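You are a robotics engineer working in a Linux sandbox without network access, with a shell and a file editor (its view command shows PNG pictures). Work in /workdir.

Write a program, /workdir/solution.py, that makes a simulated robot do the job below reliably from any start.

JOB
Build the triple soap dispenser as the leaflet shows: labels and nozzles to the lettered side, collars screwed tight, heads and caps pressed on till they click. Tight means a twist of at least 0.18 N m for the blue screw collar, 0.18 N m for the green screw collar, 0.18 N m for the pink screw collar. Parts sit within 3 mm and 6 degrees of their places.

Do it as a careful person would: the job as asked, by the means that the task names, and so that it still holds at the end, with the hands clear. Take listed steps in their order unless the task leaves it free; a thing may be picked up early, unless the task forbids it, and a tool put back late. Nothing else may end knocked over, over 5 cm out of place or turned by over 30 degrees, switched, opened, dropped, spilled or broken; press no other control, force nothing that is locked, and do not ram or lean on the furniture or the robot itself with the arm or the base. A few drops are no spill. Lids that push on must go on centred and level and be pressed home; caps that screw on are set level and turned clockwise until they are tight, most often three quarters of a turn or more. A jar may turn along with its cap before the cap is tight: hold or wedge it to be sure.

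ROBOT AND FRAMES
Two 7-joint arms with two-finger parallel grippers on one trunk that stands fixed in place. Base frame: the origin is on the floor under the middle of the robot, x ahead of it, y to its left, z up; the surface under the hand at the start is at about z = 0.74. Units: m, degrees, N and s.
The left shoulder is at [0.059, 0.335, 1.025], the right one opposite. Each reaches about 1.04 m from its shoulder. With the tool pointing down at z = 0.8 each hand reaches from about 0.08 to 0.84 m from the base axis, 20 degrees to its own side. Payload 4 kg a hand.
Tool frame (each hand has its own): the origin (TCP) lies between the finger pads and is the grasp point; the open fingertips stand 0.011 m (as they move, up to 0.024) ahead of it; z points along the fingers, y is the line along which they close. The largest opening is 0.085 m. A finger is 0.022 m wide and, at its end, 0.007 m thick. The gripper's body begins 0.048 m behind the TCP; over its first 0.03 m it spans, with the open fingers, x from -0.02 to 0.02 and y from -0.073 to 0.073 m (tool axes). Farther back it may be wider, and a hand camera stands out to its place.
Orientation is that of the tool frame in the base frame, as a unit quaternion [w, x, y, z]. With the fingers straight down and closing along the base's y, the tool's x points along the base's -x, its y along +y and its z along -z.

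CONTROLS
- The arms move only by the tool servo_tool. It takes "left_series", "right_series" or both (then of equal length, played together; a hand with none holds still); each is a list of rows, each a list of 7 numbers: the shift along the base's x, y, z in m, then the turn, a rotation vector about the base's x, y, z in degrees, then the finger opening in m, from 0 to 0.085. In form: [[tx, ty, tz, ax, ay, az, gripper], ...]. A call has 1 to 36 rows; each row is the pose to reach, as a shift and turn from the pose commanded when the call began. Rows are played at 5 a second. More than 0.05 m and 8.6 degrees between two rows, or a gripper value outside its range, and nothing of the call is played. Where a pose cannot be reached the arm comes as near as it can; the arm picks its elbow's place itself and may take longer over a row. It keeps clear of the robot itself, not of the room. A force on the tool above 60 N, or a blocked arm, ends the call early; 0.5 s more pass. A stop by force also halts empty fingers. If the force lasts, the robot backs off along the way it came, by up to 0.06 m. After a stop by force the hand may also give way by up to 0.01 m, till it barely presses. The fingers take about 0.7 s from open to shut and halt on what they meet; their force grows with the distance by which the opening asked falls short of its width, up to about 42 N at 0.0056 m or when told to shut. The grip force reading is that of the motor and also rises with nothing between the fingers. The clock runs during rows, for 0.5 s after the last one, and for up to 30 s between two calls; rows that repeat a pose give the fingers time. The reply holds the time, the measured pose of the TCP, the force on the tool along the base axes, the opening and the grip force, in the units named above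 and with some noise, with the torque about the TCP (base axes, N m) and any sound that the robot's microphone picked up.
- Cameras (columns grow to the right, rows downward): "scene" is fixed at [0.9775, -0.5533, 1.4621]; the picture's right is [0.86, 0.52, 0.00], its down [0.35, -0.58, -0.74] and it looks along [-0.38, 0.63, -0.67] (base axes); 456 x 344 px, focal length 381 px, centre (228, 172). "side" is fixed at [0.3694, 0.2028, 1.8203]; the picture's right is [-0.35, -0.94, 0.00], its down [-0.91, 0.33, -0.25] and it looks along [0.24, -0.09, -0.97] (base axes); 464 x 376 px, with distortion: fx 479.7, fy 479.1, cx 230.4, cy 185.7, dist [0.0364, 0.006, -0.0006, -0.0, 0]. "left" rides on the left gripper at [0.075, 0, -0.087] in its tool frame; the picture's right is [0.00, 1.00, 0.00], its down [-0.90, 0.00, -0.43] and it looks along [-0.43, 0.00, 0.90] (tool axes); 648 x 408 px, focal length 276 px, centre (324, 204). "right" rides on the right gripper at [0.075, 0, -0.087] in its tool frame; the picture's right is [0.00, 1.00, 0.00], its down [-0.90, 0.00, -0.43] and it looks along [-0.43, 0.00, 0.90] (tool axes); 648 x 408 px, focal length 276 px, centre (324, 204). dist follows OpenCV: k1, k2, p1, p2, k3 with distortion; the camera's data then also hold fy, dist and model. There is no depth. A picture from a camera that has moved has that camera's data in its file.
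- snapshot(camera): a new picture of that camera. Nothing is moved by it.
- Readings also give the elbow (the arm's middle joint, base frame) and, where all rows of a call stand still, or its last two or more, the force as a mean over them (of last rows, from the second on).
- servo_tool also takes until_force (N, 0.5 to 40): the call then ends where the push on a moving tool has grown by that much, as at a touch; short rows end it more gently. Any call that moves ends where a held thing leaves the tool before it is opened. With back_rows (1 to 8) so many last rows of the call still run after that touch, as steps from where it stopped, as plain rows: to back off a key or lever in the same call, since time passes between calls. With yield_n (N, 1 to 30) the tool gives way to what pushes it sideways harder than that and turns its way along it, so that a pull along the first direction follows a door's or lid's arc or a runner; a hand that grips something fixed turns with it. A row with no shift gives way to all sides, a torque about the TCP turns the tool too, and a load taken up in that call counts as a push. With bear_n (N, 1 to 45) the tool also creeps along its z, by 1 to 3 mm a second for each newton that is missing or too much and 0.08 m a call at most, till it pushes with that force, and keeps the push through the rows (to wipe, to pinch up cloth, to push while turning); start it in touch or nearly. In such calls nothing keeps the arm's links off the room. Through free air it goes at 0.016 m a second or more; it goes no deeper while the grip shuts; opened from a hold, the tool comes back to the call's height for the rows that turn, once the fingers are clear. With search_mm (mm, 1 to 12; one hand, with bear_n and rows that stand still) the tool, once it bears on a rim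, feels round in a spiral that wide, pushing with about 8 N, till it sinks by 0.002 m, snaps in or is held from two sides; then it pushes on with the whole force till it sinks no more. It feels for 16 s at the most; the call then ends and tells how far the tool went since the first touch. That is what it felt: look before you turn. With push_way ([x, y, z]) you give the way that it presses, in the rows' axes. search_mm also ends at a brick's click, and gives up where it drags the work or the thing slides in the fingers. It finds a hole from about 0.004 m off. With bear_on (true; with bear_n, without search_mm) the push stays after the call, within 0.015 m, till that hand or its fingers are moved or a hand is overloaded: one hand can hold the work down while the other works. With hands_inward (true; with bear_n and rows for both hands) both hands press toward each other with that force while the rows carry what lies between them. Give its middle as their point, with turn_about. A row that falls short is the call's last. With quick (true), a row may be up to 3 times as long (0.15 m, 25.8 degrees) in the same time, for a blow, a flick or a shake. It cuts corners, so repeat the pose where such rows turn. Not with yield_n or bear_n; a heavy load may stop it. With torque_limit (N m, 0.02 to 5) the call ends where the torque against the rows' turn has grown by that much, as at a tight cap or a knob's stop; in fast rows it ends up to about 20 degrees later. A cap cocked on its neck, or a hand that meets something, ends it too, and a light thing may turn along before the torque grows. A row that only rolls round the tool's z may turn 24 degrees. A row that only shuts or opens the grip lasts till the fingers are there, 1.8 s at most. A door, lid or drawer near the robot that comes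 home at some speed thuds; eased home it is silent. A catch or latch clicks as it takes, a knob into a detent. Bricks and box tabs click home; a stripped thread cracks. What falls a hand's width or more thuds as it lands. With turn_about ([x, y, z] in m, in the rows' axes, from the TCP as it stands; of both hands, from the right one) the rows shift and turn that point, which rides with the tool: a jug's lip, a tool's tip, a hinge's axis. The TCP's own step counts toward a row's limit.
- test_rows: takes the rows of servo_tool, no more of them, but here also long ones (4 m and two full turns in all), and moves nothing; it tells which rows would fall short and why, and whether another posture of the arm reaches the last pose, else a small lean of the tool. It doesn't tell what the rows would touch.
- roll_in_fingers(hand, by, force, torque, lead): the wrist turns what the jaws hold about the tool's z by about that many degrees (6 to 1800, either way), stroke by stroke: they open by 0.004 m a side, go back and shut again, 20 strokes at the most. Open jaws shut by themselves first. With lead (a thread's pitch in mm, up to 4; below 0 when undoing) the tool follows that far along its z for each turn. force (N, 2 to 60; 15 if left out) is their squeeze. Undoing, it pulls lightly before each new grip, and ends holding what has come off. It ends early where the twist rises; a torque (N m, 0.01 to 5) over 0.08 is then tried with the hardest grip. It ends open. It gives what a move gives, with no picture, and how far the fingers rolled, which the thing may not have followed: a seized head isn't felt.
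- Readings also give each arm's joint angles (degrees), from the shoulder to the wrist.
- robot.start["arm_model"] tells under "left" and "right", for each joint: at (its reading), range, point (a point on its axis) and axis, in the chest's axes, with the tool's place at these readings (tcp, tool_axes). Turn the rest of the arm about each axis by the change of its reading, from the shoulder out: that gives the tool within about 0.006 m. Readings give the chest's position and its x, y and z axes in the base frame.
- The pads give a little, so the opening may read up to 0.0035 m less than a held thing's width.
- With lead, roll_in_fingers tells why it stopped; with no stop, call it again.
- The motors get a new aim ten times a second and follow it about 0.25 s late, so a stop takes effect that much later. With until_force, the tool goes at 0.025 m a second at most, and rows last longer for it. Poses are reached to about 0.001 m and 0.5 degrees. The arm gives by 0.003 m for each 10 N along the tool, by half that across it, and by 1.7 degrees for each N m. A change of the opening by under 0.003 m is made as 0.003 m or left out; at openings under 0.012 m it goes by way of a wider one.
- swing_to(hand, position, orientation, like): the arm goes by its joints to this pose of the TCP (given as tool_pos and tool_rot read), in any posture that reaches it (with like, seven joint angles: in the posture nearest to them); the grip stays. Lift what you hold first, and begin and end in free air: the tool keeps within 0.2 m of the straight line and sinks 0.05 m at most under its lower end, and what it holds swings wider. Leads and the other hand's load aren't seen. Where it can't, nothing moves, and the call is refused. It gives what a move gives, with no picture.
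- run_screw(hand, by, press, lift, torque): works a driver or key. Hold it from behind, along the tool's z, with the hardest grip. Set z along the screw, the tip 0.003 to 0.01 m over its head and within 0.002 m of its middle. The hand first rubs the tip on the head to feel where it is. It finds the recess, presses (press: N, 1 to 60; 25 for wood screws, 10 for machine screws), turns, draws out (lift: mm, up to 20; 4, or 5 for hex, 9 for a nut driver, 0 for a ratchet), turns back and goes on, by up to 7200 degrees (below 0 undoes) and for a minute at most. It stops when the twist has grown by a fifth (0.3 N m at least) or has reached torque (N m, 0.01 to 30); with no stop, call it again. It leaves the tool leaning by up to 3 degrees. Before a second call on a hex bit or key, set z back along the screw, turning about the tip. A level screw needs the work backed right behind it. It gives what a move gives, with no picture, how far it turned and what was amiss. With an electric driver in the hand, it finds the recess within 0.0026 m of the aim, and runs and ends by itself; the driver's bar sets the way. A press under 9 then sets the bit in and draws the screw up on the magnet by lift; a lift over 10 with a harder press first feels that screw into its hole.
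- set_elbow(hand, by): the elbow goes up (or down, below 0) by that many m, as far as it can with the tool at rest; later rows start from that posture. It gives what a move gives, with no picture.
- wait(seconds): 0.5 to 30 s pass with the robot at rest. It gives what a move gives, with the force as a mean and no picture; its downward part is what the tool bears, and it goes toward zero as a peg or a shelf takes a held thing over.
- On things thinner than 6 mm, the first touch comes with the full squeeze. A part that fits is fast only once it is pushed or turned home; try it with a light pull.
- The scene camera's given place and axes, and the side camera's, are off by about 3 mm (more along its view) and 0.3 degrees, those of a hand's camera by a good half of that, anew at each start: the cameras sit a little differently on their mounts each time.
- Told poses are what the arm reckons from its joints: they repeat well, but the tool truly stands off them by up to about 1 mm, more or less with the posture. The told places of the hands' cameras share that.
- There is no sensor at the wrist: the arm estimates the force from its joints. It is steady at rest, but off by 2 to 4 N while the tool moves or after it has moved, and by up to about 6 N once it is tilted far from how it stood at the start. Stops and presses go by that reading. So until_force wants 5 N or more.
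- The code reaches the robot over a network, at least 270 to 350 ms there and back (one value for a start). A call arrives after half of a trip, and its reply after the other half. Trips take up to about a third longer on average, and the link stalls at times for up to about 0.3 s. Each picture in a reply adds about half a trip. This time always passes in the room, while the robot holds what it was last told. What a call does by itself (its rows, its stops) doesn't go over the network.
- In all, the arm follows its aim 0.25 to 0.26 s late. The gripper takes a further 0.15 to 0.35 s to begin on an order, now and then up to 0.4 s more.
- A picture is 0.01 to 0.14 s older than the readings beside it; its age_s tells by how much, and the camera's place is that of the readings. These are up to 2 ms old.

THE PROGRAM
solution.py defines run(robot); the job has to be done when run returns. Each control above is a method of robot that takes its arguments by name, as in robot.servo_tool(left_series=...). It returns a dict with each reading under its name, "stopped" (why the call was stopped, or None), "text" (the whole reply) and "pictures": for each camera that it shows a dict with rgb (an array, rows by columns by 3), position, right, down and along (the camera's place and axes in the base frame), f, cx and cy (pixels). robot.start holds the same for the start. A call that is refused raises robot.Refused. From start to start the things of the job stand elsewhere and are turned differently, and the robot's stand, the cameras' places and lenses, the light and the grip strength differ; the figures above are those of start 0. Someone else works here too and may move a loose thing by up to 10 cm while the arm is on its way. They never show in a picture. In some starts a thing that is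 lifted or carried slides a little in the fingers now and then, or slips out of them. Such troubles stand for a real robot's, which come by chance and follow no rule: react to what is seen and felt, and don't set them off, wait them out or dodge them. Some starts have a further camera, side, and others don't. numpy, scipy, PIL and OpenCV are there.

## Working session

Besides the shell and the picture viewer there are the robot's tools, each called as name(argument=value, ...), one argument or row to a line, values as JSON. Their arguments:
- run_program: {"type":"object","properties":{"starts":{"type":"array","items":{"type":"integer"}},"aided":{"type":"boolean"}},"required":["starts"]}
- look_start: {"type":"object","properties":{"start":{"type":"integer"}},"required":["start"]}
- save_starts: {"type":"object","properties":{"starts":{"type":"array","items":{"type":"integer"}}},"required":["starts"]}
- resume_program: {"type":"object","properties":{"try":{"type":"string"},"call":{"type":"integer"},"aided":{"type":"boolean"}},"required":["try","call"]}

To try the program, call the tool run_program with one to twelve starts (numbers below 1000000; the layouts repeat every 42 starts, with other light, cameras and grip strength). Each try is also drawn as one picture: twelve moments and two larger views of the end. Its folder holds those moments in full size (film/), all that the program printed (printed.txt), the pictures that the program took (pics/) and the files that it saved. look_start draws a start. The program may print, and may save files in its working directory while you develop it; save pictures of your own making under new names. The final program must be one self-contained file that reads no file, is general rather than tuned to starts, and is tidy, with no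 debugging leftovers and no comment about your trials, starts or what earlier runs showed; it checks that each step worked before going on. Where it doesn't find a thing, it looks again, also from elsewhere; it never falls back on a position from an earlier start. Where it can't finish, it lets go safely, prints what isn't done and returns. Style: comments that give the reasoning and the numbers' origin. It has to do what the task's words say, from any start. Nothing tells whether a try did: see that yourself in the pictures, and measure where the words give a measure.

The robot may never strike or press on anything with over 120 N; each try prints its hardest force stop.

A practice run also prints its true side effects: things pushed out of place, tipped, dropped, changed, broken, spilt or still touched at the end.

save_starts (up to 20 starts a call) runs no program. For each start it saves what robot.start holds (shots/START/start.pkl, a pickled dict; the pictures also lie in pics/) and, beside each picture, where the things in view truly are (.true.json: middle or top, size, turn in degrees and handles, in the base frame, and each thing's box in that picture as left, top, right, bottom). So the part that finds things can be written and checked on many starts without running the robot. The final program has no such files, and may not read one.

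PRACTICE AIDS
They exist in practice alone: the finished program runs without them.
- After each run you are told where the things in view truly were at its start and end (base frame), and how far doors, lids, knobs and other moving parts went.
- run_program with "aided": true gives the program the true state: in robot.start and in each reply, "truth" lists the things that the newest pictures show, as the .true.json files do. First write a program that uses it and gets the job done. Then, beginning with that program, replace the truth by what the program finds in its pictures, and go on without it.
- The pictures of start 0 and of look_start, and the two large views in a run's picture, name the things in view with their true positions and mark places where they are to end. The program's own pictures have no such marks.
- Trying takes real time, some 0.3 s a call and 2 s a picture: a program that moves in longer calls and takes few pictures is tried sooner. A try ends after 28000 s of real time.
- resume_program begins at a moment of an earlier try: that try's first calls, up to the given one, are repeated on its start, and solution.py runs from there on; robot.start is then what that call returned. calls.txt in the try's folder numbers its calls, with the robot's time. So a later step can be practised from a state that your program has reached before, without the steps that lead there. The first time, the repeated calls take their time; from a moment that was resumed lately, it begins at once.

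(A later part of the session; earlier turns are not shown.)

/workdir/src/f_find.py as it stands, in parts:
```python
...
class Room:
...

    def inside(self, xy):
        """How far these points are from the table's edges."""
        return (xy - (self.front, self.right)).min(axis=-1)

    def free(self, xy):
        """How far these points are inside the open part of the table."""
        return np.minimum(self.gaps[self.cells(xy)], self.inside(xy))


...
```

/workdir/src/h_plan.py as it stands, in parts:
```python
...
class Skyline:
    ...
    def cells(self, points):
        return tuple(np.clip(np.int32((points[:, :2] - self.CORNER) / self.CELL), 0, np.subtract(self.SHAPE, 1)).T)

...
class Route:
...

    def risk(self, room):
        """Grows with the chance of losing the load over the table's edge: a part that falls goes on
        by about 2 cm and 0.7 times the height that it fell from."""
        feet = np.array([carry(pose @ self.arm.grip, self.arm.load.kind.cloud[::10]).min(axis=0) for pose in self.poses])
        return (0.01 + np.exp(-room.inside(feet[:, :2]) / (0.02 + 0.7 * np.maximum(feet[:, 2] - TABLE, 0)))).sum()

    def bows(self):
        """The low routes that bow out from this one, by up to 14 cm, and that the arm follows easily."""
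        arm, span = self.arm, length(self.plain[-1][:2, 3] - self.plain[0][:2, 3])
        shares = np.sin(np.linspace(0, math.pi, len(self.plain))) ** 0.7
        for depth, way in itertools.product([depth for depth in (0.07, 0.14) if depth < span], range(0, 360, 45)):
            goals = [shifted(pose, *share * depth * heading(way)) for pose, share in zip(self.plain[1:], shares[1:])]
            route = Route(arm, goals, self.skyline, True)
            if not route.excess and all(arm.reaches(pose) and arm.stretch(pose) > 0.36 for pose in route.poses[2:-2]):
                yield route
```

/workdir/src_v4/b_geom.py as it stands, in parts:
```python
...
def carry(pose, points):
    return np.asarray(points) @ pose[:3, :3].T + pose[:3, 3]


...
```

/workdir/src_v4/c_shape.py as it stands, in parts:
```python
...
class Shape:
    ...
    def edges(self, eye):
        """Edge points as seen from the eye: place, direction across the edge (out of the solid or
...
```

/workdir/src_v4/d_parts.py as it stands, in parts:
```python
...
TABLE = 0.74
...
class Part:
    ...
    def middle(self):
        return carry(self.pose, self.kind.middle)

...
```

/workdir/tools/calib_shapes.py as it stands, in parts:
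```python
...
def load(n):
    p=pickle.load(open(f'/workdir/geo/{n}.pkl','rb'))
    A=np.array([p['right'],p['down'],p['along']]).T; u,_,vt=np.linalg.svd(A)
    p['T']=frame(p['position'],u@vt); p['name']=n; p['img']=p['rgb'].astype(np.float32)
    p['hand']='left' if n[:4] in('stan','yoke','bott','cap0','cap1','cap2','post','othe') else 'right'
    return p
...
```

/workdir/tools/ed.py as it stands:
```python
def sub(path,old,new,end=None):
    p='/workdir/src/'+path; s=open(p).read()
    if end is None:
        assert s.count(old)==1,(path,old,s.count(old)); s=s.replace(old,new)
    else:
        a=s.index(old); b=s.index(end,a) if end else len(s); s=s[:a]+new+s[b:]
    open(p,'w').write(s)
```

View /workdir/view/held.png

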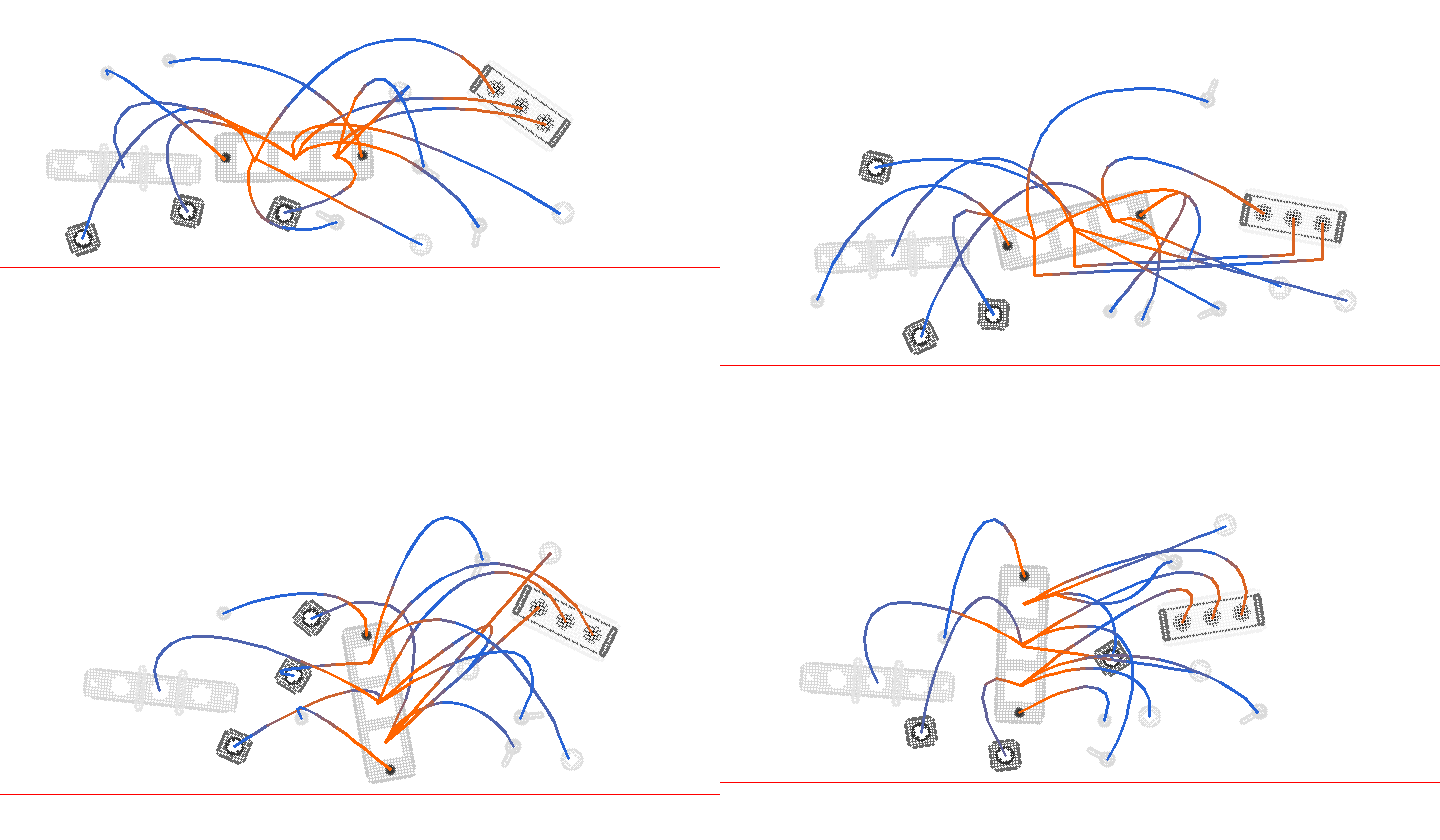

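```bash
cd /workdir && export OMP_NUM_THREADS=1 OPENBLAS_NUM_THREADS=1 && python3 - <<'E'
exec(open('/workdir/tools/ed.py').read())
sub('f_find.py','''    def inside(self, xy):
        """How far these points are from the table's edges."""
        return (xy - (self.front, self.right)).min(axis=-1)

    def free(self, xy):
        """How far these points are inside the open part of the table."""
        return np.minimum(self.gaps[self.cells(xy)], self.inside(xy))''','''    def free(self, xy):
        """How far these points are inside the open part of the table."""
        return np.minimum(self.gaps[self.cells(xy)], (xy - (self.front, self.right)).min(axis=-1))''')
sub('h_plan.py','''    def risk(self, room):''','''    def risk(self, room):
        """Grows with the length, and with the chance that the load would end off the open table if it
        fell: it then goes on by about 2 cm and 0.7 times the height that it fell from."""
        kind = self.arm.load.kind
        places = np.array([carry(pose @ self.arm.grip, kind.middle) for pose in self.poses])
        falls = np.maximum(places[:, 2] - kind.middle[2] - TABLE, 0)
        return (0.01 + np.exp(-room.free(places[:, :2]) / (0.02 + 0.7 * falls))).sum()

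''',end='    def bows')
E
timeout 500 python3 tools/bow.py 0 1 2 3 4 5; tools/build.sh dev/trace.py
```

```text
91 [[6.62000e-02 9.05000e-02 2.80700e-01 1.39560e+01 5.10000e-03]
 [3.81000e-02 6.31000e-02 3.25600e-01 1.68791e+01 7.01000e-02]]
```

run_program(
  starts=[128,129,130,131,132,133,134,135,136,137,138,139],
)

```text
start 128: the program ran to its end; ended at 1449 s after 683 calls; force stops 0; side effects: none; picture: runs/035_start128/film.png
truly, at the start (base frame, m): dispenser stand middle [0.429, -0.031, 0.796], turned 10.0 degrees; blue dispenser bottle middle [0.57, 0.081, 0.796], turned 52.0 degrees; pump insert middle [0.587, -0.297, 0.812], turned -116.0 degrees; green dispenser bottle middle [0.356, 0.209, 0.796], turned -113.0 degrees; pump insert middle [0.565, -0.342, 0.812], turned -116.0 degrees; pink dispenser bottle middle [0.474, 0.111, 0.796], turned 59.0 degrees; pump insert middle [0.543, -0.387, 0.812], turned -116.0 degrees; yoke plate middle [0.449, 0.333, 0.758], turned -96.0 degrees; blue screw collar middle [0.678, -0.317, 0.749], turned 9.0 degrees; blue pump head middle [0.345, -0.25, 0.75], turned -115.0 degrees; green screw collar middle [0.484, -0.18, 0.749], turned -95.0 degrees; green pump head middle [0.407, -0.281, 0.75], turned 6.0 degrees; pink screw collar middle [0.334, -0.353, 0.749], turned -43.0 degrees; pink pump head middle [0.657, -0.199, 0.75], turned -116.0 degrees; lock cap middle [0.403, 0.097, 0.749], turned 142.0 degrees; lock cap middle [0.578, 0.227, 0.749], turned 50.0 degrees
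truly, at the end (base frame, m): dispenser stand middle [0.43, -0.032, 0.796], turned 10.0 degrees; blue dispenser bottle middle [0.364, -0.044, 0.804], turned 10.0 degrees; pump insert middle [0.363, -0.044, 0.843], turned -80.0 degrees; green dispenser bottle middle [0.431, -0.032, 0.804], turned 10.0 degrees; pump insert middle [0.431, -0.032, 0.843], turned -81.0 degrees; pink dispenser bottle middle [0.497, -0.02, 0.804], turned 9.0 degrees; pump insert middle [0.497, -0.02, 0.843], turned -81.0 degrees; yoke plate middle [0.43, -0.031, 0.838], turned -170.0 degrees; blue screw collar middle [0.364, -0.044, 0.857], turned 37.0 degrees; blue pump head middle [0.366, -0.055, 0.902], turned 11.0 degrees; green screw collar middle [0.431, -0.032, 0.857], turned -82.0 degrees; green pump head middle [0.433, -0.044, 0.902], turned 13.0 degrees; pink screw collar middle [0.497, -0.02, 0.857], turned -30.0 degrees; pink pump head middle [0.499, -0.032, 0.902], turned 9.0 degrees; lock cap middle [0.318, -0.051, 0.851], turned 133.0 degrees; lock cap middle [0.542, -0.012, 0.851], turned 29.0 degrees
t 1448.7 fitted 15

start 129: the program ran to its end; ended at 1541 s after 750 calls; force stops 0; side effects: none; picture: runs/035_start129/film.png
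truly, at the start (base frame, m): dispenser stand middle [0.526, 0.097, 0.796], turned -2.0 degrees; blue dispenser bottle middle [0.341, 0.125, 0.796], turned 7.0 degrees; pump insert middle [0.563, -0.17, 0.812], turned -81.0 degrees; green dispenser bottle middle [0.38, 0.265, 0.796], turned -171.0 degrees; pump insert middle [0.571, -0.22, 0.812], turned -81.0 degrees; pink dispenser bottle middle [0.503, -0.053, 0.796], turned 122.0 degrees; pump insert middle [0.579, -0.269, 0.812], turned -81.0 degrees; yoke plate middle [0.463, 0.338, 0.758], turned -94.0 degrees; blue screw collar middle [0.406, -0.116, 0.749], turned -138.0 degrees; blue pump head middle [0.408, -0.289, 0.75], turned -149.0 degrees; green screw collar middle [0.482, -0.2, 0.749], turned -26.0 degrees; green pump head middle [0.34, -0.035, 0.75], turned 152.0 degrees; pink screw collar middle [0.725, -0.242, 0.749], turned 18.0 degrees; pink pump head middle [0.668, -0.147, 0.75], turned 155.0 degrees; lock cap middle [0.399, -0.041, 0.749], turned 57.0 degrees; lock cap middle [0.538, 0.226, 0.749], turned -140.0 degrees
truly, at the end (base frame, m): dispenser stand middle [0.526, 0.097, 0.796], turned -2.0 degrees; blue dispenser bottle middle [0.458, 0.099, 0.804], turned -4.0 degrees; pump insert middle [0.595, 0.095, 0.843], turned 167.0 degrees; green dispenser bottle middle [0.526, 0.097, 0.804], turned -3.0 degrees; pump insert middle [0.458, 0.099, 0.843], turned -36.0 degrees; pink dispenser bottle middle [0.594, 0.095, 0.804], turned -3.0 degrees; pump insert middle [0.526, 0.097, 0.843], turned -35.0 degrees; yoke plate middle [0.526, 0.096, 0.838], turned 178.0 degrees; blue screw collar middle [0.458, 0.099, 0.857], turned -124.0 degrees; blue pump head middle [0.458, 0.087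, 0.902], turned -2.0 degrees; green screw collar middle [0.526, 0.097, 0.857], turned -5.0 degrees; green pump head middle [0.525, 0.085, 0.902], turned -3.0 degrees; pink screw collar middle [0.594, 0.095, 0.857], turned -43.0 degrees; pink pump head middle [0.594, 0.083, 0.902], turned -2.0 degrees; lock cap middle [0.412, 0.101, 0.851], turned 68.0 degrees; lock cap middle [0.64, 0.093, 0.851], turned -159.0 degrees
t 1540.6 fitted 15

start 130: the program ran to its end; ended at 1275 s after 622 calls; force stops 0; side effects: none; picture: runs/035_start130/film.png
truly, at the start (base frame, m): dispenser stand middle [0.609, -0.014, 0.796], turned -86.0 degrees; blue dispenser bottle middle [0.703, 0.092, 0.796], turned 4.0 degrees; pump insert middle [0.628, -0.252, 0.812], turned -115.0 degrees; green dispenser bottle middle [0.667, 0.412, 0.796], turned 69.0 degrees; pump insert middle [0.608, -0.297, 0.812], turned -115.0 degrees; pink dispenser bottle middle [0.78, 0.213, 0.796], turned 129.0 degrees; pump insert middle [0.587, -0.342, 0.812], turned -115.0 degrees; yoke plate middle [0.507, 0.266, 0.758], turned -96.0 degrees; blue screw collar middle [0.463, -0.161, 0.749], turned -127.0 degrees; blue pump head middle [0.534, -0.455, 0.75], turned 96.0 degrees; green screw collar middle [0.796, -0.121, 0.749], turned 177.0 degrees; green pump head middle [0.729, -0.105, 0.75], turned -118.0 degrees; pink screw collar middle [0.828, -0.231, 0.749], turned -151.0 degrees; pink pump head middle [0.43, -0.048, 0.75], turned -79.0 degrees; lock cap middle [0.432, 0.266, 0.749], turned 38.0 degrees; lock cap middle [0.443, 0.052, 0.749], turned -125.0 degrees
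truly, at the end (base frame, m): dispenser stand middle [0.609, -0.014, 0.796], turned -86.0 degrees; blue dispenser bottle middle [0.604, 0.054, 0.804], turned -87.0 degrees; pump insert middle [0.604, 0.055, 0.843], turned -88.0 degrees; green dispenser bottle middle [0.609, -0.014, 0.804], turned -87.0 degrees; pump insert middle [0.609, -0.014, 0.843], turned -90.0 degrees; pink dispenser bottle middle [0.614, -0.082, 0.804], turned -87.0 degrees; pump insert middle [0.614, -0.082, 0.843], turned -93.0 degrees; yoke plate middle [0.609, -0.014, 0.838], turned -86.0 degrees; blue screw collar middle [0.604, 0.054, 0.857], turned -122.0 degrees; blue pump head middle [0.592, 0.053, 0.902], turned -86.0 degrees; green screw collar middle [0.609, -0.014, 0.857], turned -175.0 degrees; green pump head middle [0.597, -0.015, 0.902], turned -86.0 degrees; pink screw collar middle [0.614, -0.082, 0.857], turned -127.0 degrees; pink pump head middle [0.602, -0.082, 0.902], turned -87.0 degrees; lock cap middle [0.617, -0.128, 0.851], turned 2.0 degrees; lock cap middle [0.601, 0.1, 0.851], turned -106.0 degrees
t 1274.3 fitted 15

start 131: the program ran to its end; ended at 295 s after 135 calls; force stops 0; side effects: none; picture: runs/035_start131/film.png
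truly, at the start (base frame, m): dispenser stand middle [0.563, 0.109, 0.796], turned -82.0 degrees; blue dispenser bottle middle [0.687, 0.108, 0.796], turned 159.0 degrees; pump insert middle [0.605, -0.13, 0.812], turned -116.0 degrees; green dispenser bottle middle [0.399, 0.339, 0.796], turned -18.0 degrees; pump insert middle [0.583, -0.175, 0.812], turned -116.0 degrees; pink dispenser bottle middle [0.42, 0.168, 0.796], turned -119.0 degrees; pump insert middle [0.561, -0.22, 0.812], turned -116.0 degrees; yoke plate middle [0.535, 0.416, 0.758], turned -100.0 degrees; blue screw collar middle [0.653, -0.338, 0.749], turned -92.0 degrees; blue pump head middle [0.446, -0.316, 0.75], turned 137.0 degrees; green screw collar middle [0.417, -0.036, 0.749], turned 109.0 degrees; green pump head middle [0.666, 0.024, 0.75], turned -132.0 degrees; pink screw collar middle [0.423, -0.126, 0.749], turned 174.0 degrees; pink pump head middle [0.396, 0.072, 0.75], turned -162.0 degrees; lock cap middle [0.692, 0.191, 0.749], turned 99.0 degrees; lock cap middle [0.701, 0.512, 0.749], turned 62.0 degrees
truly, at the end (base frame, m): dispenser stand middle [0.563, 0.109, 0.796], turned -82.0 degrees; blue dispenser bottle middle [0.558, 0.176, 0.806], turned -82.0 degrees; pump insert middle [0.605, -0.13, 0.812], turned -116.0 degrees; green dispenser bottle middle [0.563, 0.109, 0.804], turned -82.0 degrees; pump insert middle [0.583, -0.175, 0.812], turned -116.0 degrees; pink dispenser bottle middle [0.42, 0.168, 0.796], turned -119.0 degrees; pump insert middle [0.561, -0.22, 0.812], turned -116.0 degrees; yoke plate middle [0.535, 0.416, 0.758], turned -100.0 degrees; blue screw collar middle [0.653, -0.338, 0.749], turned -92.0 degrees; blue pump head middle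 [0.446, -0.316, 0.75], turned 137.0 degrees; green screw collar middle [0.417, -0.036, 0.749], turned 109.0 degrees; green pump head middle [0.666, 0.024, 0.75], turned -132.0 degrees; pink screw collar middle [0.423, -0.126, 0.749], turned 174.0 degrees; pink pump head middle [0.396, 0.072, 0.75], turned -162.0 degrees; lock cap middle [0.692, 0.191, 0.749], turned 99.0 degrees; lock cap middle [0.701, 0.512, 0.749], turned 62.0 degrees
Stopped, because the stand is nowhere to be seen. Not done: green bottle, pink bottle, yoke, left cap, right cap, blue bottle's insert, green bottle's insert, pink bottle's insert, blue collar, green collar, pink collar, blue head, green head, pink head.
t 294.8 fitted 1

start 132: the program ran to its end; ended at 1402 s after 725 calls; force stops 0; side effects: none; picture: runs/035_start132/film.png
truly, at the start (base frame, m): dispenser stand middle [0.598, 0.016, 0.796], turned 163.0 degrees; blue dispenser bottle middle [0.646, 0.392, 0.796], turned -105.0 degrees; pump insert middle [0.638, -0.29, 0.812], turned -94.0 degrees; green dispenser bottle middle [0.553, 0.419, 0.796], turned 87.0 degrees; pump insert middle [0.634, -0.34, 0.812], turned -94.0 degrees; pink dispenser bottle middle [0.596, 0.249, 0.796], turned 79.0 degrees; pump insert middle [0.631, -0.389, 0.812], turned -94.0 degrees; yoke plate middle [0.453, 0.238, 0.758], turned -111.0 degrees; blue screw collar middle [0.724, -0.157, 0.749], turned 50.0 degrees; blue pump head middle [0.496, -0.105, 0.75], turned 79.0 degrees; green screw collar middle [0.411, -0.007, 0.749], turned 24.0 degrees; green pump head middle [0.477, -0.414, 0.75], turned -148.0 degrees; pink screw collar middle [0.557, -0.17, 0.749], turned -12.0 degrees; pink pump head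 middle [0.494, -0.236, 0.75], turned 16.0 degrees; lock cap middle [0.664, 0.134, 0.749], turned 63.0 degrees; lock cap middle [0.348, -0.019, 0.749], turned -166.0 degrees
truly, at the end (base frame, m): dispenser stand middle [0.599, 0.017, 0.796], turned 163.0 degrees; blue dispenser bottle middle [0.664, -0.004, 0.804], turned 162.0 degrees; pump insert middle [0.664, -0.005, 0.843], turned -63.0 degrees; green dispenser bottle middle [0.599, 0.017, 0.804], turned 161.0 degrees; pump insert middle [0.599, 0.017, 0.843], turned -96.0 degrees; pink dispenser bottle middle [0.534, 0.037, 0.804], turned 162.0 degrees; pump insert middle [0.534, 0.037, 0.843], turned -48.0 degrees; yoke plate middle [0.599, 0.017, 0.838], turned 162.0 degrees; blue screw collar middle [0.664, -0.004, 0.857], turned 50.0 degrees; blue pump head middle [0.667, 0.007, 0.902], turned 163.0 degrees; green screw collar middle [0.599, 0.017, 0.857], turned 29.0 degrees; green pump head middle [0.603, 0.028, 0.902], turned 162.0 degrees; pink screw collar middle [0.534, 0.037, 0.857], turned -12.0 degrees; pink pump head middle [0.538, 0.048, 0.902], turned 163.0 degrees; lock cap middle [0.708, -0.017, 0.851], turned 59.0 degrees; lock cap middle [0.49, 0.05, 0.851], turned -155.0 degrees
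t 1402.2 fitted 15

start 133: the program ran to its end; ended at 1628 s after 779 calls; force stops 0; side effects: none; picture: runs/035_start133/film.png
truly, at the start (base frame, m): dispenser stand middle [0.613, 0.018, 0.796], turned 90.0 degrees; blue dispenser bottle middle [0.72, 0.069, 0.796], turned -11.0 degrees; pump insert middle [0.643, -0.222, 0.812], turned -92.0 degrees; green dispenser bottle middle [0.675, 0.246, 0.796], turned 161.0 degrees; pump insert middle [0.642, -0.272, 0.812], turned -92.0 degrees; pink dispenser bottle middle [0.78, -0.036, 0.796], turned 77.0 degrees; pump insert middle [0.64, -0.322, 0.812], turned -92.0 degrees; yoke plate middle [0.562, 0.327, 0.758], turned -85.0 degrees; blue screw collar middle [0.474, 0.036, 0.749], turned 12.0 degrees; blue pump head middle [0.485, -0.475, 0.75], turned -76.0 degrees; green screw collar middle [0.552, -0.179, 0.749], turned -97.0 degrees; green pump head middle [0.694, -0.012, 0.75], turned -171.0 degrees; pink screw collar middle [0.704, -0.117, 0.749], turned -84.0 degrees; pink pump head middle [0.506, -0.063, 0.75], turned -111.0 degrees; lock cap middle [0.42, 0.017, 0.749], turned 107.0 degrees; lock cap middle [0.649, 0.351, 0.749], turned 85.0 degrees
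truly, at the end (base frame, m): dispenser stand middle [0.614, 0.018, 0.796], turned 90.0 degrees; blue dispenser bottle middle [0.614, -0.05, 0.804], turned 89.0 degrees; pump insert middle [0.614, -0.05, 0.843], turned -82.0 degrees; green dispenser bottle middle [0.613, 0.018, 0.804], turned 90.0 degrees; pump insert middle [0.613, 0.018, 0.843], turned -75.0 degrees; pink dispenser bottle middle [0.614, 0.086, 0.804], turned 90.0 degrees; pump insert middle [0.615, 0.086, 0.843], turned -58.0 degrees; yoke plate middle [0.614, 0.018, 0.838], turned -90.0 degrees; blue screw collar middle [0.614, -0.05, 0.857], turned -15.0 degrees; blue pump head middle [0.626, -0.05, 0.902], turned 89.0 degrees; green screw collar middle [0.613, 0.018, 0.857], turned -93.0 degrees; green pump head middle [0.625, 0.018, 0.902], turned 91.0 degrees; pink screw collar middle [0.614, 0.086, 0.857], turned -153.0 degrees; pink pump head middle [0.626, 0.086, 0.902], turned 91.0 degrees; lock cap middle [0.613, -0.096, 0.851], turned 82.0 degrees; lock cap middle [0.614, 0.132, 0.851], turned 69.0 degrees
t 1628.3 fitted 15

start 134: the program ran to its end; ended at 1261 s after 626 calls; force stops 0; side effects: none; picture: runs/035_start134/film.png
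truly, at the start (base frame, m): dispenser stand middle [0.422, -0.039, 0.796], turned -165.0 degrees; blue dispenser bottle middle [0.395, 0.4, 0.796], turned -1.0 degrees; pump insert middle [0.572, -0.292, 0.812], turned -90.0 degrees; green dispenser bottle middle [0.646, 0.176, 0.796], turned 80.0 degrees; pump insert middle [0.572, -0.342, 0.812], turned -90.0 degrees; pink dispenser bottle middle [0.616, -0.078, 0.796], turned 86.0 degrees; pump insert middle [0.573, -0.392, 0.812], turned -90.0 degrees; yoke plate middle [0.47, 0.181, 0.758], turned -73.0 degrees; blue screw collar middle [0.334, -0.224, 0.749], turned -149.0 degrees; blue pump head middle [0.683, -0.408, 0.75], turned -134.0 degrees; green screw collar middle [0.458, -0.565, 0.749], turned -157.0 degrees; green pump head middle [0.461, -0.492, 0.75], turned -166.0 degrees; pink screw collar middle [0.641, -0.179, 0.749], turned -54.0 degrees; pink pump head middle [0.45, -0.185, 0.75], turned -11.0 degrees; lock cap middle [0.593, 0.378, 0.749], turned 75.0 degrees; lock cap middle [0.255, 0.098, 0.749], turned -4.0 degrees
truly, at the end (base frame, m): dispenser stand middle [0.423, -0.039, 0.796], turned -165.0 degrees; blue dispenser bottle middle [0.488, -0.022, 0.804], turned -167.0 degrees; pump insert middle [0.489, -0.022, 0.843], turned -64.0 degrees; green dispenser bottle middle [0.423, -0.039, 0.804], turned -167.0 degrees; pump insert middle [0.422, -0.038, 0.843], turned -42.0 degrees; pink dispenser bottle middle [0.357, -0.056, 0.804], turned -167.0 degrees; pump insert middle [0.356, -0.056, 0.843], turned -47.0 degrees; yoke plate middle [0.423, -0.039, 0.838], turned -165.0 degrees; blue screw collar middle [0.488, -0.022, 0.857], turned -132.0 degrees; blue pump head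 middle [0.485, -0.01, 0.902], turned -164.0 degrees; green screw collar middle [0.423, -0.039, 0.857], turned -92.0 degrees; green pump head middle [0.42, -0.027, 0.902], turned -166.0 degrees; pink screw collar middle [0.357, -0.056, 0.857], turned -41.0 degrees; pink pump head middle [0.354, -0.045, 0.902], turned -166.0 degrees; lock cap middle [0.312, -0.068, 0.851], turned 28.0 degrees; lock cap middle [0.533, -0.01, 0.851], turned -34.0 degrees
t 1260.7 fitted 15

start 135: the program ran to its end; ended at 1209 s after 580 calls; force stops 0; side effects: none; picture: runs/035_start135/film.png
truly, at the start (base frame, m): dispenser stand middle [0.485, -0.055, 0.796], turned -80.0 degrees; blue dispenser bottle middle [0.365, 0.194, 0.796], turned 26.0 degrees; pump insert middle [0.607, -0.228, 0.812], turned -89.0 degrees; green dispenser bottle middle [0.666, 0.186, 0.796], turned -71.0 degrees; pump insert middle [0.608, -0.278, 0.812], turned -89.0 degrees; pink dispenser bottle middle [0.602, -0.066, 0.796], turned -26.0 degrees; pump insert middle [0.609, -0.328, 0.812], turned -89.0 degrees; yoke plate middle [0.451, 0.247, 0.758], turned -95.0 degrees; blue screw collar middle [0.399, -0.233, 0.749], turned 34.0 degrees; blue pump head middle [0.389, -0.529, 0.75], turned 65.0 degrees; green screw collar middle [0.412, -0.299, 0.749], turned -21.0 degrees; green pump head middle [0.458, -0.478, 0.75], turned 146.0 degrees; pink screw collar middle [0.355, -0.462, 0.749], turned -62.0 degrees; pink pump head middle [0.403, -0.384, 0.75], turned -123.0 degrees; lock cap middle [0.365, -0.1, 0.749], turned 52.0 degrees; lock cap middle [0.378, 0.011, 0.749], turned -164.0 degrees
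truly, at the end (base frame, m): dispenser stand middle [0.485, -0.055, 0.796], turned -80.0 degrees; blue dispenser bottle middle [0.473, 0.012, 0.804], turned -80.0 degrees; pump insert middle [0.473, 0.011, 0.843], turned -66.0 degrees; green dispenser bottle middle [0.485, -0.055, 0.804], turned -81.0 degrees; pump insert middle [0.486, -0.055, 0.843], turned -70.0 degrees; pink dispenser bottle middle [0.497, -0.122, 0.804], turned -81.0 degrees; pump insert middle [0.497, -0.122, 0.843], turned -43.0 degrees; yoke plate middle [0.485, -0.055, 0.838], turned 100.0 degrees; blue screw collar middle [0.473, 0.012, 0.857], turned 47.0 degrees; blue pump head middle [0.461, 0.01, 0.902], turned -80.0 degrees; green screw collar middle [0.485, -0.055, 0.857], turned -9.0 degrees; green pump head middle [0.473, -0.057, 0.902], turned -79.0 degrees; pink screw collar middle [0.497, -0.122, 0.857], turned -20.0 degrees; pink pump head middle [0.485, -0.124, 0.902], turned -78.0 degrees; lock cap middle [0.465, 0.057, 0.851], turned 78.0 degrees; lock cap middle [0.505, -0.167, 0.851], turned 175.0 degrees
t 1209.1 fitted 15

start 136: the program ran to its end; ended at 1253 s after 612 calls; force stops 0; side effects: none; picture: runs/035_start136/film.png
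truly, at the start (base frame, m): dispenser stand middle [0.333, -0.062, 0.796], turned 92.0 degrees; blue dispenser bottle middle [0.494, 0.023, 0.796], turned 126.0 degrees; pump insert middle [0.637, -0.403, 0.812], turned -117.0 degrees; green dispenser bottle middle [0.54, 0.192, 0.796], turned 105.0 degrees; pump insert middle [0.614, -0.448, 0.812], turned -117.0 degrees; pink dispenser bottle middle [0.501, -0.094, 0.796], turned -150.0 degrees; pump insert middle [0.592, -0.493, 0.812], turned -117.0 degrees; yoke plate middle [0.439, 0.222, 0.758], turned -80.0 degrees; blue screw collar middle [0.394, -0.491, 0.749], turned -69.0 degrees; blue pump head middle [0.333, -0.373, 0.75], turned -124.0 degrees; green screw collar middle [0.476, -0.44, 0.749], turned 161.0 degrees; green pump head middle [0.568, -0.106, 0.75], turned -14.0 degrees; pink screw collar middle [0.463, -0.288, 0.749], turned 132.0 degrees; pink pump head middle [0.463, -0.193, 0.75], turned 81.0 degrees; lock cap middle [0.355, 0.212, 0.749], turned -12.0 degrees; lock cap middle [0.433, -0.1, 0.749], turned 17.0 degrees
truly, at the end (base frame, m): dispenser stand middle [0.333, -0.062, 0.796], turned 92.0 degrees; blue dispenser bottle middle [0.336, -0.13, 0.804], turned 91.0 degrees; pump insert middle [0.336, -0.13, 0.843], turned -73.0 degrees; green dispenser bottle middle [0.334, -0.062, 0.804], turned 92.0 degrees; pump insert middle [0.335, -0.062, 0.843], turned -58.0 degrees; pink dispenser bottle middle [0.331, 0.006, 0.804], turned 92.0 degrees; pump insert middle [0.331, 0.006, 0.843], turned -57.0 degrees; yoke plate middle [0.333, -0.062, 0.838], turned -89.0 degrees; blue screw collar middle [0.336, -0.13, 0.857], turned -19.0 degrees; blue pump head middle [0.348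, -0.13, 0.902], turned 91.0 degrees; green screw collar middle [0.334, -0.062, 0.857], turned -144.0 degrees; green pump head middle [0.346, -0.062, 0.902], turned 91.0 degrees; pink screw collar middle [0.331, 0.006, 0.857], turned 155.0 degrees; pink pump head middle [0.343, 0.006, 0.902], turned 93.0 degrees; lock cap middle [0.33, 0.051, 0.851], turned -27.0 degrees; lock cap middle [0.337, -0.176, 0.851], turned -28.0 degrees
t 1253.2 fitted 15

start 137: the program ran to its end; ended at 1251 s after 599 calls; force stops 0; side effects: none; picture: runs/035_start137/film.png
truly, at the start (base frame, m): dispenser stand middle [0.388, -0.037, 0.796], turned 31.0 degrees; blue dispenser bottle middle [0.34, 0.169, 0.796], turned 94.0 degrees; pump insert middle [0.528, -0.238, 0.812], turned -90.0 degrees; green dispenser bottle middle [0.511, 0.173, 0.796], turned -8.0 degrees; pump insert middle [0.528, -0.288, 0.812], turned -90.0 degrees; pink dispenser bottle middle [0.606, 0.061, 0.796], turned -54.0 degrees; pump insert middle [0.528, -0.338, 0.812], turned -90.0 degrees; yoke plate middle [0.42, 0.26, 0.758], turned -93.0 degrees; blue screw collar middle [0.613, -0.245, 0.749], turned -160.0 degrees; blue pump head middle [0.395, -0.223, 0.75], turned -103.0 degrees; green screw collar middle [0.568, -0.149, 0.749], turned 6.0 degrees; green pump head middle [0.384, -0.333, 0.75], turned -29.0 degrees; pink screw collar middle [0.331, -0.471, 0.749], turned 69.0 degrees; pink pump head middle [0.453, -0.369, 0.75], turned -7.0 degrees; lock cap middle [0.275, 0.172, 0.749], turned 68.0 degrees; pump holder middle [0.528, -0.288, 0.785], turned -90.0 degrees
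truly, at the end (base frame, m): dispenser stand middle [0.389, -0.037, 0.796], turned 31.0 degrees; blue dispenser bottle middle [0.33, -0.073, 0.804], turned 30.0 degrees; pump insert middle [0.33, -0.073, 0.843], turned -62.0 degrees; green dispenser bottle middle [0.389, -0.037, 0.804], turned 30.0 degrees; pump insert middle [0.389, -0.037, 0.843], turned -61.0 degrees; pink dispenser bottle middle [0.448, -0.002, 0.804], turned 30.0 degrees; pump insert middle [0.447, -0.002, 0.843], turned -46.0 degrees; yoke plate middle [0.389, -0.037, 0.838], turned -149.0 degrees; blue screw collar middle [0.33, -0.073, 0.857], turned -127.0 degrees; blue pump head middle [0.336, -0.083, 0.902], turned 32.0 degrees; green screw collar middle [0.389, -0.037, 0.857], turned 8.0 degrees; green pump head middle [0.395, -0.047, 0.902], turned 32.0 degrees; pink screw collar middle [0.448, -0.002, 0.857], turned 120.0 degrees; pink pump head middle [0.454, -0.012, 0.902], turned 31.0 degrees; lock cap middle [0.486, 0.022, 0.851], turned -64.0 degrees; lock cap middle [0.291, -0.096, 0.851], turned 56.0 degrees
t 1250.6 fitted 15

start 138: the program ran to its end; ended at 1244 s after 596 calls; force stops 0; side effects: none; picture: runs/035_start138/film.png
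truly, at the start (base frame, m): dispenser stand middle [0.411, -0.008, 0.796], turned 37.0 degrees; blue dispenser bottle middle [0.564, 0.306, 0.796], turned -50.0 degrees; pump insert middle [0.678, -0.214, 0.812], turned -110.0 degrees; green dispenser bottle middle [0.283, 0.222, 0.796], turned 88.0 degrees; pump insert middle [0.661, -0.261, 0.812], turned -110.0 degrees; pink dispenser bottle middle [0.606, -0.04, 0.796], turned -117.0 degrees; pump insert middle [0.644, -0.308, 0.812], turned -110.0 degrees; yoke plate middle [0.379, 0.257, 0.758], turned -93.0 degrees; blue screw collar middle [0.439, -0.18, 0.749], turned 64.0 degrees; blue pump head middle [0.575, -0.455, 0.75], turned 31.0 degrees; green screw collar middle [0.3, -0.199, 0.749], turned 0.0 degrees; green pump head middle [0.508, -0.442, 0.75], turned -106.0 degrees; pink screw collar middle [0.317, -0.298, 0.749], turned 125.0 degrees; pink pump head middle [0.551, -0.203, 0.75], turned -175.0 degrees; lock cap middle [0.459, 0.322, 0.749], turned -152.0 degrees; lock cap middle [0.57, 0.166, 0.749], turned -37.0 degrees
truly, at the end (base frame, m): dispenser stand middle [0.412, -0.008, 0.796], turned 37.0 degrees; blue dispenser bottle middle [0.358, -0.049, 0.804], turned 37.0 degrees; pump insert middle [0.358, -0.049, 0.843], turned -83.0 degrees; green dispenser bottle middle [0.412, -0.008, 0.804], turned 36.0 degrees; pump insert middle [0.412, -0.008, 0.843], turned -70.0 degrees; pink dispenser bottle middle [0.466, 0.033, 0.804], turned 36.0 degrees; pump insert middle [0.466, 0.032, 0.843], turned -69.0 degrees; yoke plate middle [0.412, -0.008, 0.838], turned -143.0 degrees; blue screw collar middle [0.358, -0.049, 0.857], turned 57.0 degrees; blue pump head middle [0.365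, -0.058, 0.902], turned 38.0 degrees; green screw collar middle [0.411, -0.008, 0.857], turned 7.0 degrees; green pump head middle [0.419, -0.018, 0.902], turned 37.0 degrees; pink screw collar middle [0.466, 0.033, 0.857], turned 145.0 degrees; pink pump head middle [0.474, 0.023, 0.902], turned 38.0 degrees; lock cap middle [0.503, 0.06, 0.851], turned 171.0 degrees; lock cap middle [0.32, -0.076, 0.851], turned -75.0 degrees
t 1244.2 fitted 15

start 139: the program ran to its end; ended at 1420 s after 690 calls; force stops 0; side effects: none; picture: runs/035_start139/film.png
truly, at the start (base frame, m): dispenser stand middle [0.625, 0.086, 0.796], turned 14.0 degrees; blue dispenser bottle middle [0.71, 0.232, 0.796], turned 178.0 degrees; pump insert middle [0.702, -0.222, 0.812], turned -87.0 degrees; green dispenser bottle middle [0.788, 0.439, 0.796], turned 75.0 degrees; pump insert middle [0.705, -0.272, 0.812], turned -87.0 degrees; pink dispenser bottle middle [0.775, 0.321, 0.796], turned 154.0 degrees; pump insert middle [0.708, -0.322, 0.812], turned -87.0 degrees; yoke plate middle [0.62, 0.34, 0.758], turned -90.0 degrees; blue screw collar middle [0.609, -0.432, 0.749], turned -109.0 degrees; blue pump head middle [0.484, -0.076, 0.75], turned -24.0 degrees; green screw collar middle [0.511, -0.286, 0.749], turned -35.0 degrees; green pump head middle [0.571, -0.324, 0.75], turned 164.0 degrees; pink screw collar middle [0.598, -0.054, 0.749], turned 15.0 degrees; pink pump head middle [0.831, -0.009, 0.75], turned 131.0 degrees; lock cap middle [0.69, 0.369, 0.749], turned 99.0 degrees; lock cap middle [0.556, 0.456, 0.749], turned 101.0 degrees
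truly, at the end (base frame, m): dispenser stand middle [0.626, 0.085, 0.796], turned 13.0 degrees; blue dispenser bottle middle [0.559, 0.069, 0.804], turned 12.0 degrees; pump insert middle [0.559, 0.07, 0.843], turned -63.0 degrees; green dispenser bottle middle [0.626, 0.085, 0.804], turned 12.0 degrees; pump insert middle [0.626, 0.086, 0.843], turned -50.0 degrees; pink dispenser bottle middle [0.692, 0.101, 0.804], turned 13.0 degrees; pump insert middle [0.692, 0.1, 0.843], turned -58.0 degrees; yoke plate middle [0.626, 0.085, 0.838], turned -166.0 degrees; blue screw collar middle [0.559, 0.069, 0.857], turned -63.0 degrees; blue pump head middle [0.562, 0.058, 0.902], turned 14.0 degrees; green screw collar middle [0.626, 0.085, 0.857], turned -10.0 degrees; green pump head middle [0.629, 0.074, 0.902], turned 15.0 degrees; pink screw collar middle [0.692, 0.101, 0.857], turned 17.0 degrees; pink pump head middle [0.695, 0.089, 0.902], turned 14.0 degrees; lock cap middle [0.737, 0.112, 0.851], turned 84.0 degrees; lock cap middle [0.515, 0.059, 0.851], turned 56.0 degrees
t 1419.6 fitted 15
```

```bash
cd /workdir && grep -n "" runs/035_start131/log.txt | sed -n '/TAKE blue bottle/,$p' | cut -c1-130 | awk '!/ build /||c++<22' | head -90; grep " build " runs/035_start131/log.txt | tail -13 | cut -c1-70
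```

```text
57:   107 TAKE blue bottle left cost 0.9 tilt 10 10 lean 0 0 roll 31 149
58:   107 travel 23 [0.913 0.923 0.934 0.953] 
59:   115 # 15 left take 
60:   115 refit blue bottle [-0.1 -0.4  1.9] 0.88 78
61:   115 refit green head [-0.2 -0.7  0.5] 0.84 88
62:   115 refit cap [-0.3 -0.6 -0. ] 1.0 59
63:   122 # 16 left take 
64:   122 refit blue bottle [ 0.4  0.5 -1.8] 0.83 84
65:   129 travel 16 [0.873 0.903 0.903 0.986] [[0.69, 0.11], [0.57, 0.09], [0.56, 0.17]]
66:   136 # 17 left put 
67:   136 in hand 26.4 0.0 [ 0.2 -0.1 -0.   0.1  0.   0.1] 0.84 65
68:   136 build [0.  0.2 0.1] 0.78 112 [0.13 0.16 0.14]
69:   136 travel 3 [1.005 1.005 1.005 1.005] 
70:   141 # 18 left look_at 
71:   141 in hand 26.4 0.0 [ 0.4 -0.1 -0.   0.1 -0.3 -0.2] 0.88 65
72:   141 build [-0.   0.2 -0.1] 0.78 198 [0.12 0.11 0.1 ]
73:   141 travel 5 [1.005 1.005 0.986 0.986] [[0.52, 0.21], [0.54, 0.19], [0.56, 0.17]]
74:   149 # 19 left put 
75:   149 in hand 26.4 0.0 [ 0.2 -0.1 -0.   0.   0.  -0.2] 0.87 65
76:   149 build [-0.4 -0.  -0.2] 0.76 296 [0.08 0.08 0.08]
77:   154 aim [-0.3 -0. ] [-0.2 -0.2 -0.3]
78:   157 TOUCH 0 -0.0 [-0.2  0.7] [-1.4 -0.1 -0.1]
79:   161 # 20 left check_fitted 
80:   161 build [-0.2 -0.3 -0. ] 0.82 160 [0.11 0.08 0.1 ]
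81:   161 refit blue bottle [ 0.  -0.1 -1.7] 0.92 63
82:   161 FITTED blue bottle [ 0.  -0.1] -1.7 False
83:   161 TAKE green bottle left cost 0.7 tilt 0 0 lean 0 0 roll 196 152
84:   161 travel 11 [0.929 0.934 0.942 0.951] 
85:   168 # 21 left take 
86:   168 refit green bottle [-0.1 -0.4 -5.5] 0.83 73
87:   175 # 22 left take 
88:   175 refit green bottle [0.2 0.3 1.2] 0.86 78
89:   182 travel 11 [0.871 0.873 0.963 0.992] [[0.4, 0.34], [0.48, 0.22], [0.56, 0.11]]
90:   188 # 23 left put 
91:   188 in hand 26.7 19.4 [ 0.8  0.2 -4.4 -0.2 -0.7 -0.4] 0.77 67
92:   188 build [0.3 0.4 0.2] 0.73 127 [0.17 0.14 0.13]
93:   188 travel 3 [1.02 1.02 1.02 1.02] 
94:   193 # 24 left look_at 
95:   193 in hand 26.7 0.0 [ 0.8  0.2 -0.  -0.3 -0.8  0.5] 0.76 67
96:   193 build [0.  0.1 0. ] 0.64 337 [0.09 0.1  0.07]
97:   193 travel 5 [1.019 1.019 0.989 0.983] [[0.53, 0.11], [0.55, 0.11], [0.57, 0.11]]
98:   200 # 25 left put 
99:   200 in hand 26.7 0.0 [ 0.7  0.  -0.  -0.3 -0.6 -0.2] 0.85 68
100:   200 build [-0.1 -0.1 -0. ] 0.64 455 [0.08 0.08 0.06]
101:   202   reply servo_tool [] ['stopped in row 2 (left hand): the held thing left the tool; the commanded pose is now the measu
102:   202 PRINT Setback: stopped in row 2 (left hand): the held thing left the tool; the commanded pose is now the measured one
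103:   208 travel 15 [0.927 0.926 0.923 0.919] 
104:   214 # 26 left look_at 
105:   214 travel 7 [0.919 0.919 0.918 0.917] 
106:   219 # 27 left look_at 
107:   219 travel 9 [0.917 0.917 0.917 0.916] 
108:   226   reply set_elbow ['hand', 'by'] ['left hand out of reach, approached as far as the arm can: row 1']
109:   226   posture left [36.0, 17.0, 21.8, 114.1, -7.9, 50.5, -80.7] [0.165, 0.2611, 1.427]
110:   227 # 28 left look_at 
111:   227 build [ 2.5 -0.1 -1.8] 0.32 714 [0.06 0.08 0.04]
112:   227 build [4.8 6.2 0.6] 0.33 726 [0.08 0.07 0.05]
113:   227 build [-2.1 -1.5 -0.2] 0.12 705 [0.09 0.18 0.07]
114:   227 build [ 1.4  5.  -0.1] 0.17 703 [0.12 0.09 0.09]
115:   227 build [ 5.7 -0.5 -1.5] 0.22 716 [0.09 0.09 0.07]
116:   227 build [-0.4 -1.5  0.1] 0.21 723 [0.1  0.1  0.06]
117:   227 build [ 4.   0.9 -0.5] 0.12 709 [0.15 0.13 0.11]
118:   227 build [0.3 5.7 1.1] 0.22 708 [0.09 0.09 0.07]
119:   227 build [-0.3  1.1  1.1] 0.11 706 [0.12 0.13 0.08]
120:   227 build [ 2.6 -0.   1.2] 0.33 713 [0.07 0.08 0.04]
121:   227 build [-1.7  0.8 -0.1] 0.13 702 [0.09 0.15 0.08]
122:   227 build [-2.6 -1.9  0.4] 0.1 692 [0.13 0.15 0.09]
123:   227 build [ 5.4  1.8 -1.6] 0.12 671 [0.16 0.12 0.11]
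124:   227 travel 34 [0.916 0.917 0.918 0.918] 
125:   242 # 29 left look_at 
126:   242 build [ 2.3 -0.3 -1.7] 0.33 963 [0.06 0.06 0.04]
127:   242 build [4.8 6.  0.7] 0.29 974 [0.07 0.07 0.04]
139:   252 travel 23 [1.02  0.999 0.969 0.912] 
140:   259 # 30 right look_at 
154:   259 travel 41 [0.912 0.911 0.91  0.907] 
155:   279 # 31 right look_at 
169:   279 PRINT Stopped, because the stand is nowhere to be seen. Not done: green bottle, pink bottle, yoke, left cap, right cap,
170:   295 END cpu 44
   279 build [ 1.9 -0.1 -1.6] 0.33 1440 [0.06 0.05 0.04]
   279 build [ 5.6 -0.5  0.4] 0.22 1444 [0.07 0.07 0.05]
   279 build [ 4.4  0.1 -1.7] 0.2 1420 [0.08 0.08 0.07]
   279 build [ 4.9 -1.4 -2.4] 0.18 1432 [0.08 0.07 0.06]
   279 build [ 3.9  5.1 -0.8] 0.2 1444 [0.07 0.07 0.06]
   279 build [ 6.  -6.6 -0. ] 0.41 1455 [0.05 0.05 0.03]
   279 build [ 6.  -5.8 -0.2] 0.24 1445 [0.07 0.07 0.06]
   279 build [ 2.6  1.5 -2.9] 0.17 1398 [0.1  0.09 0.08]
   279 build [ 0.6 -0.3 -1.8] 0.12 1428 [0.08 0.11 0.06]
   279 build [ 1.6 -6.1 -2.1] 0.21 1436 [0.08 0.08 0.06]
   279 build [ 1.5  2.  -0.9] 0.17 1392 [0.1  0.09 0.08]
   279 build [-0.8  4.   0.8] 0.15 1420 [0.09 0.09 0.07]
   279 build [ 2.2 -6.  -1.1] 0.2 1437 [0.08 0.08 0.07]
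```

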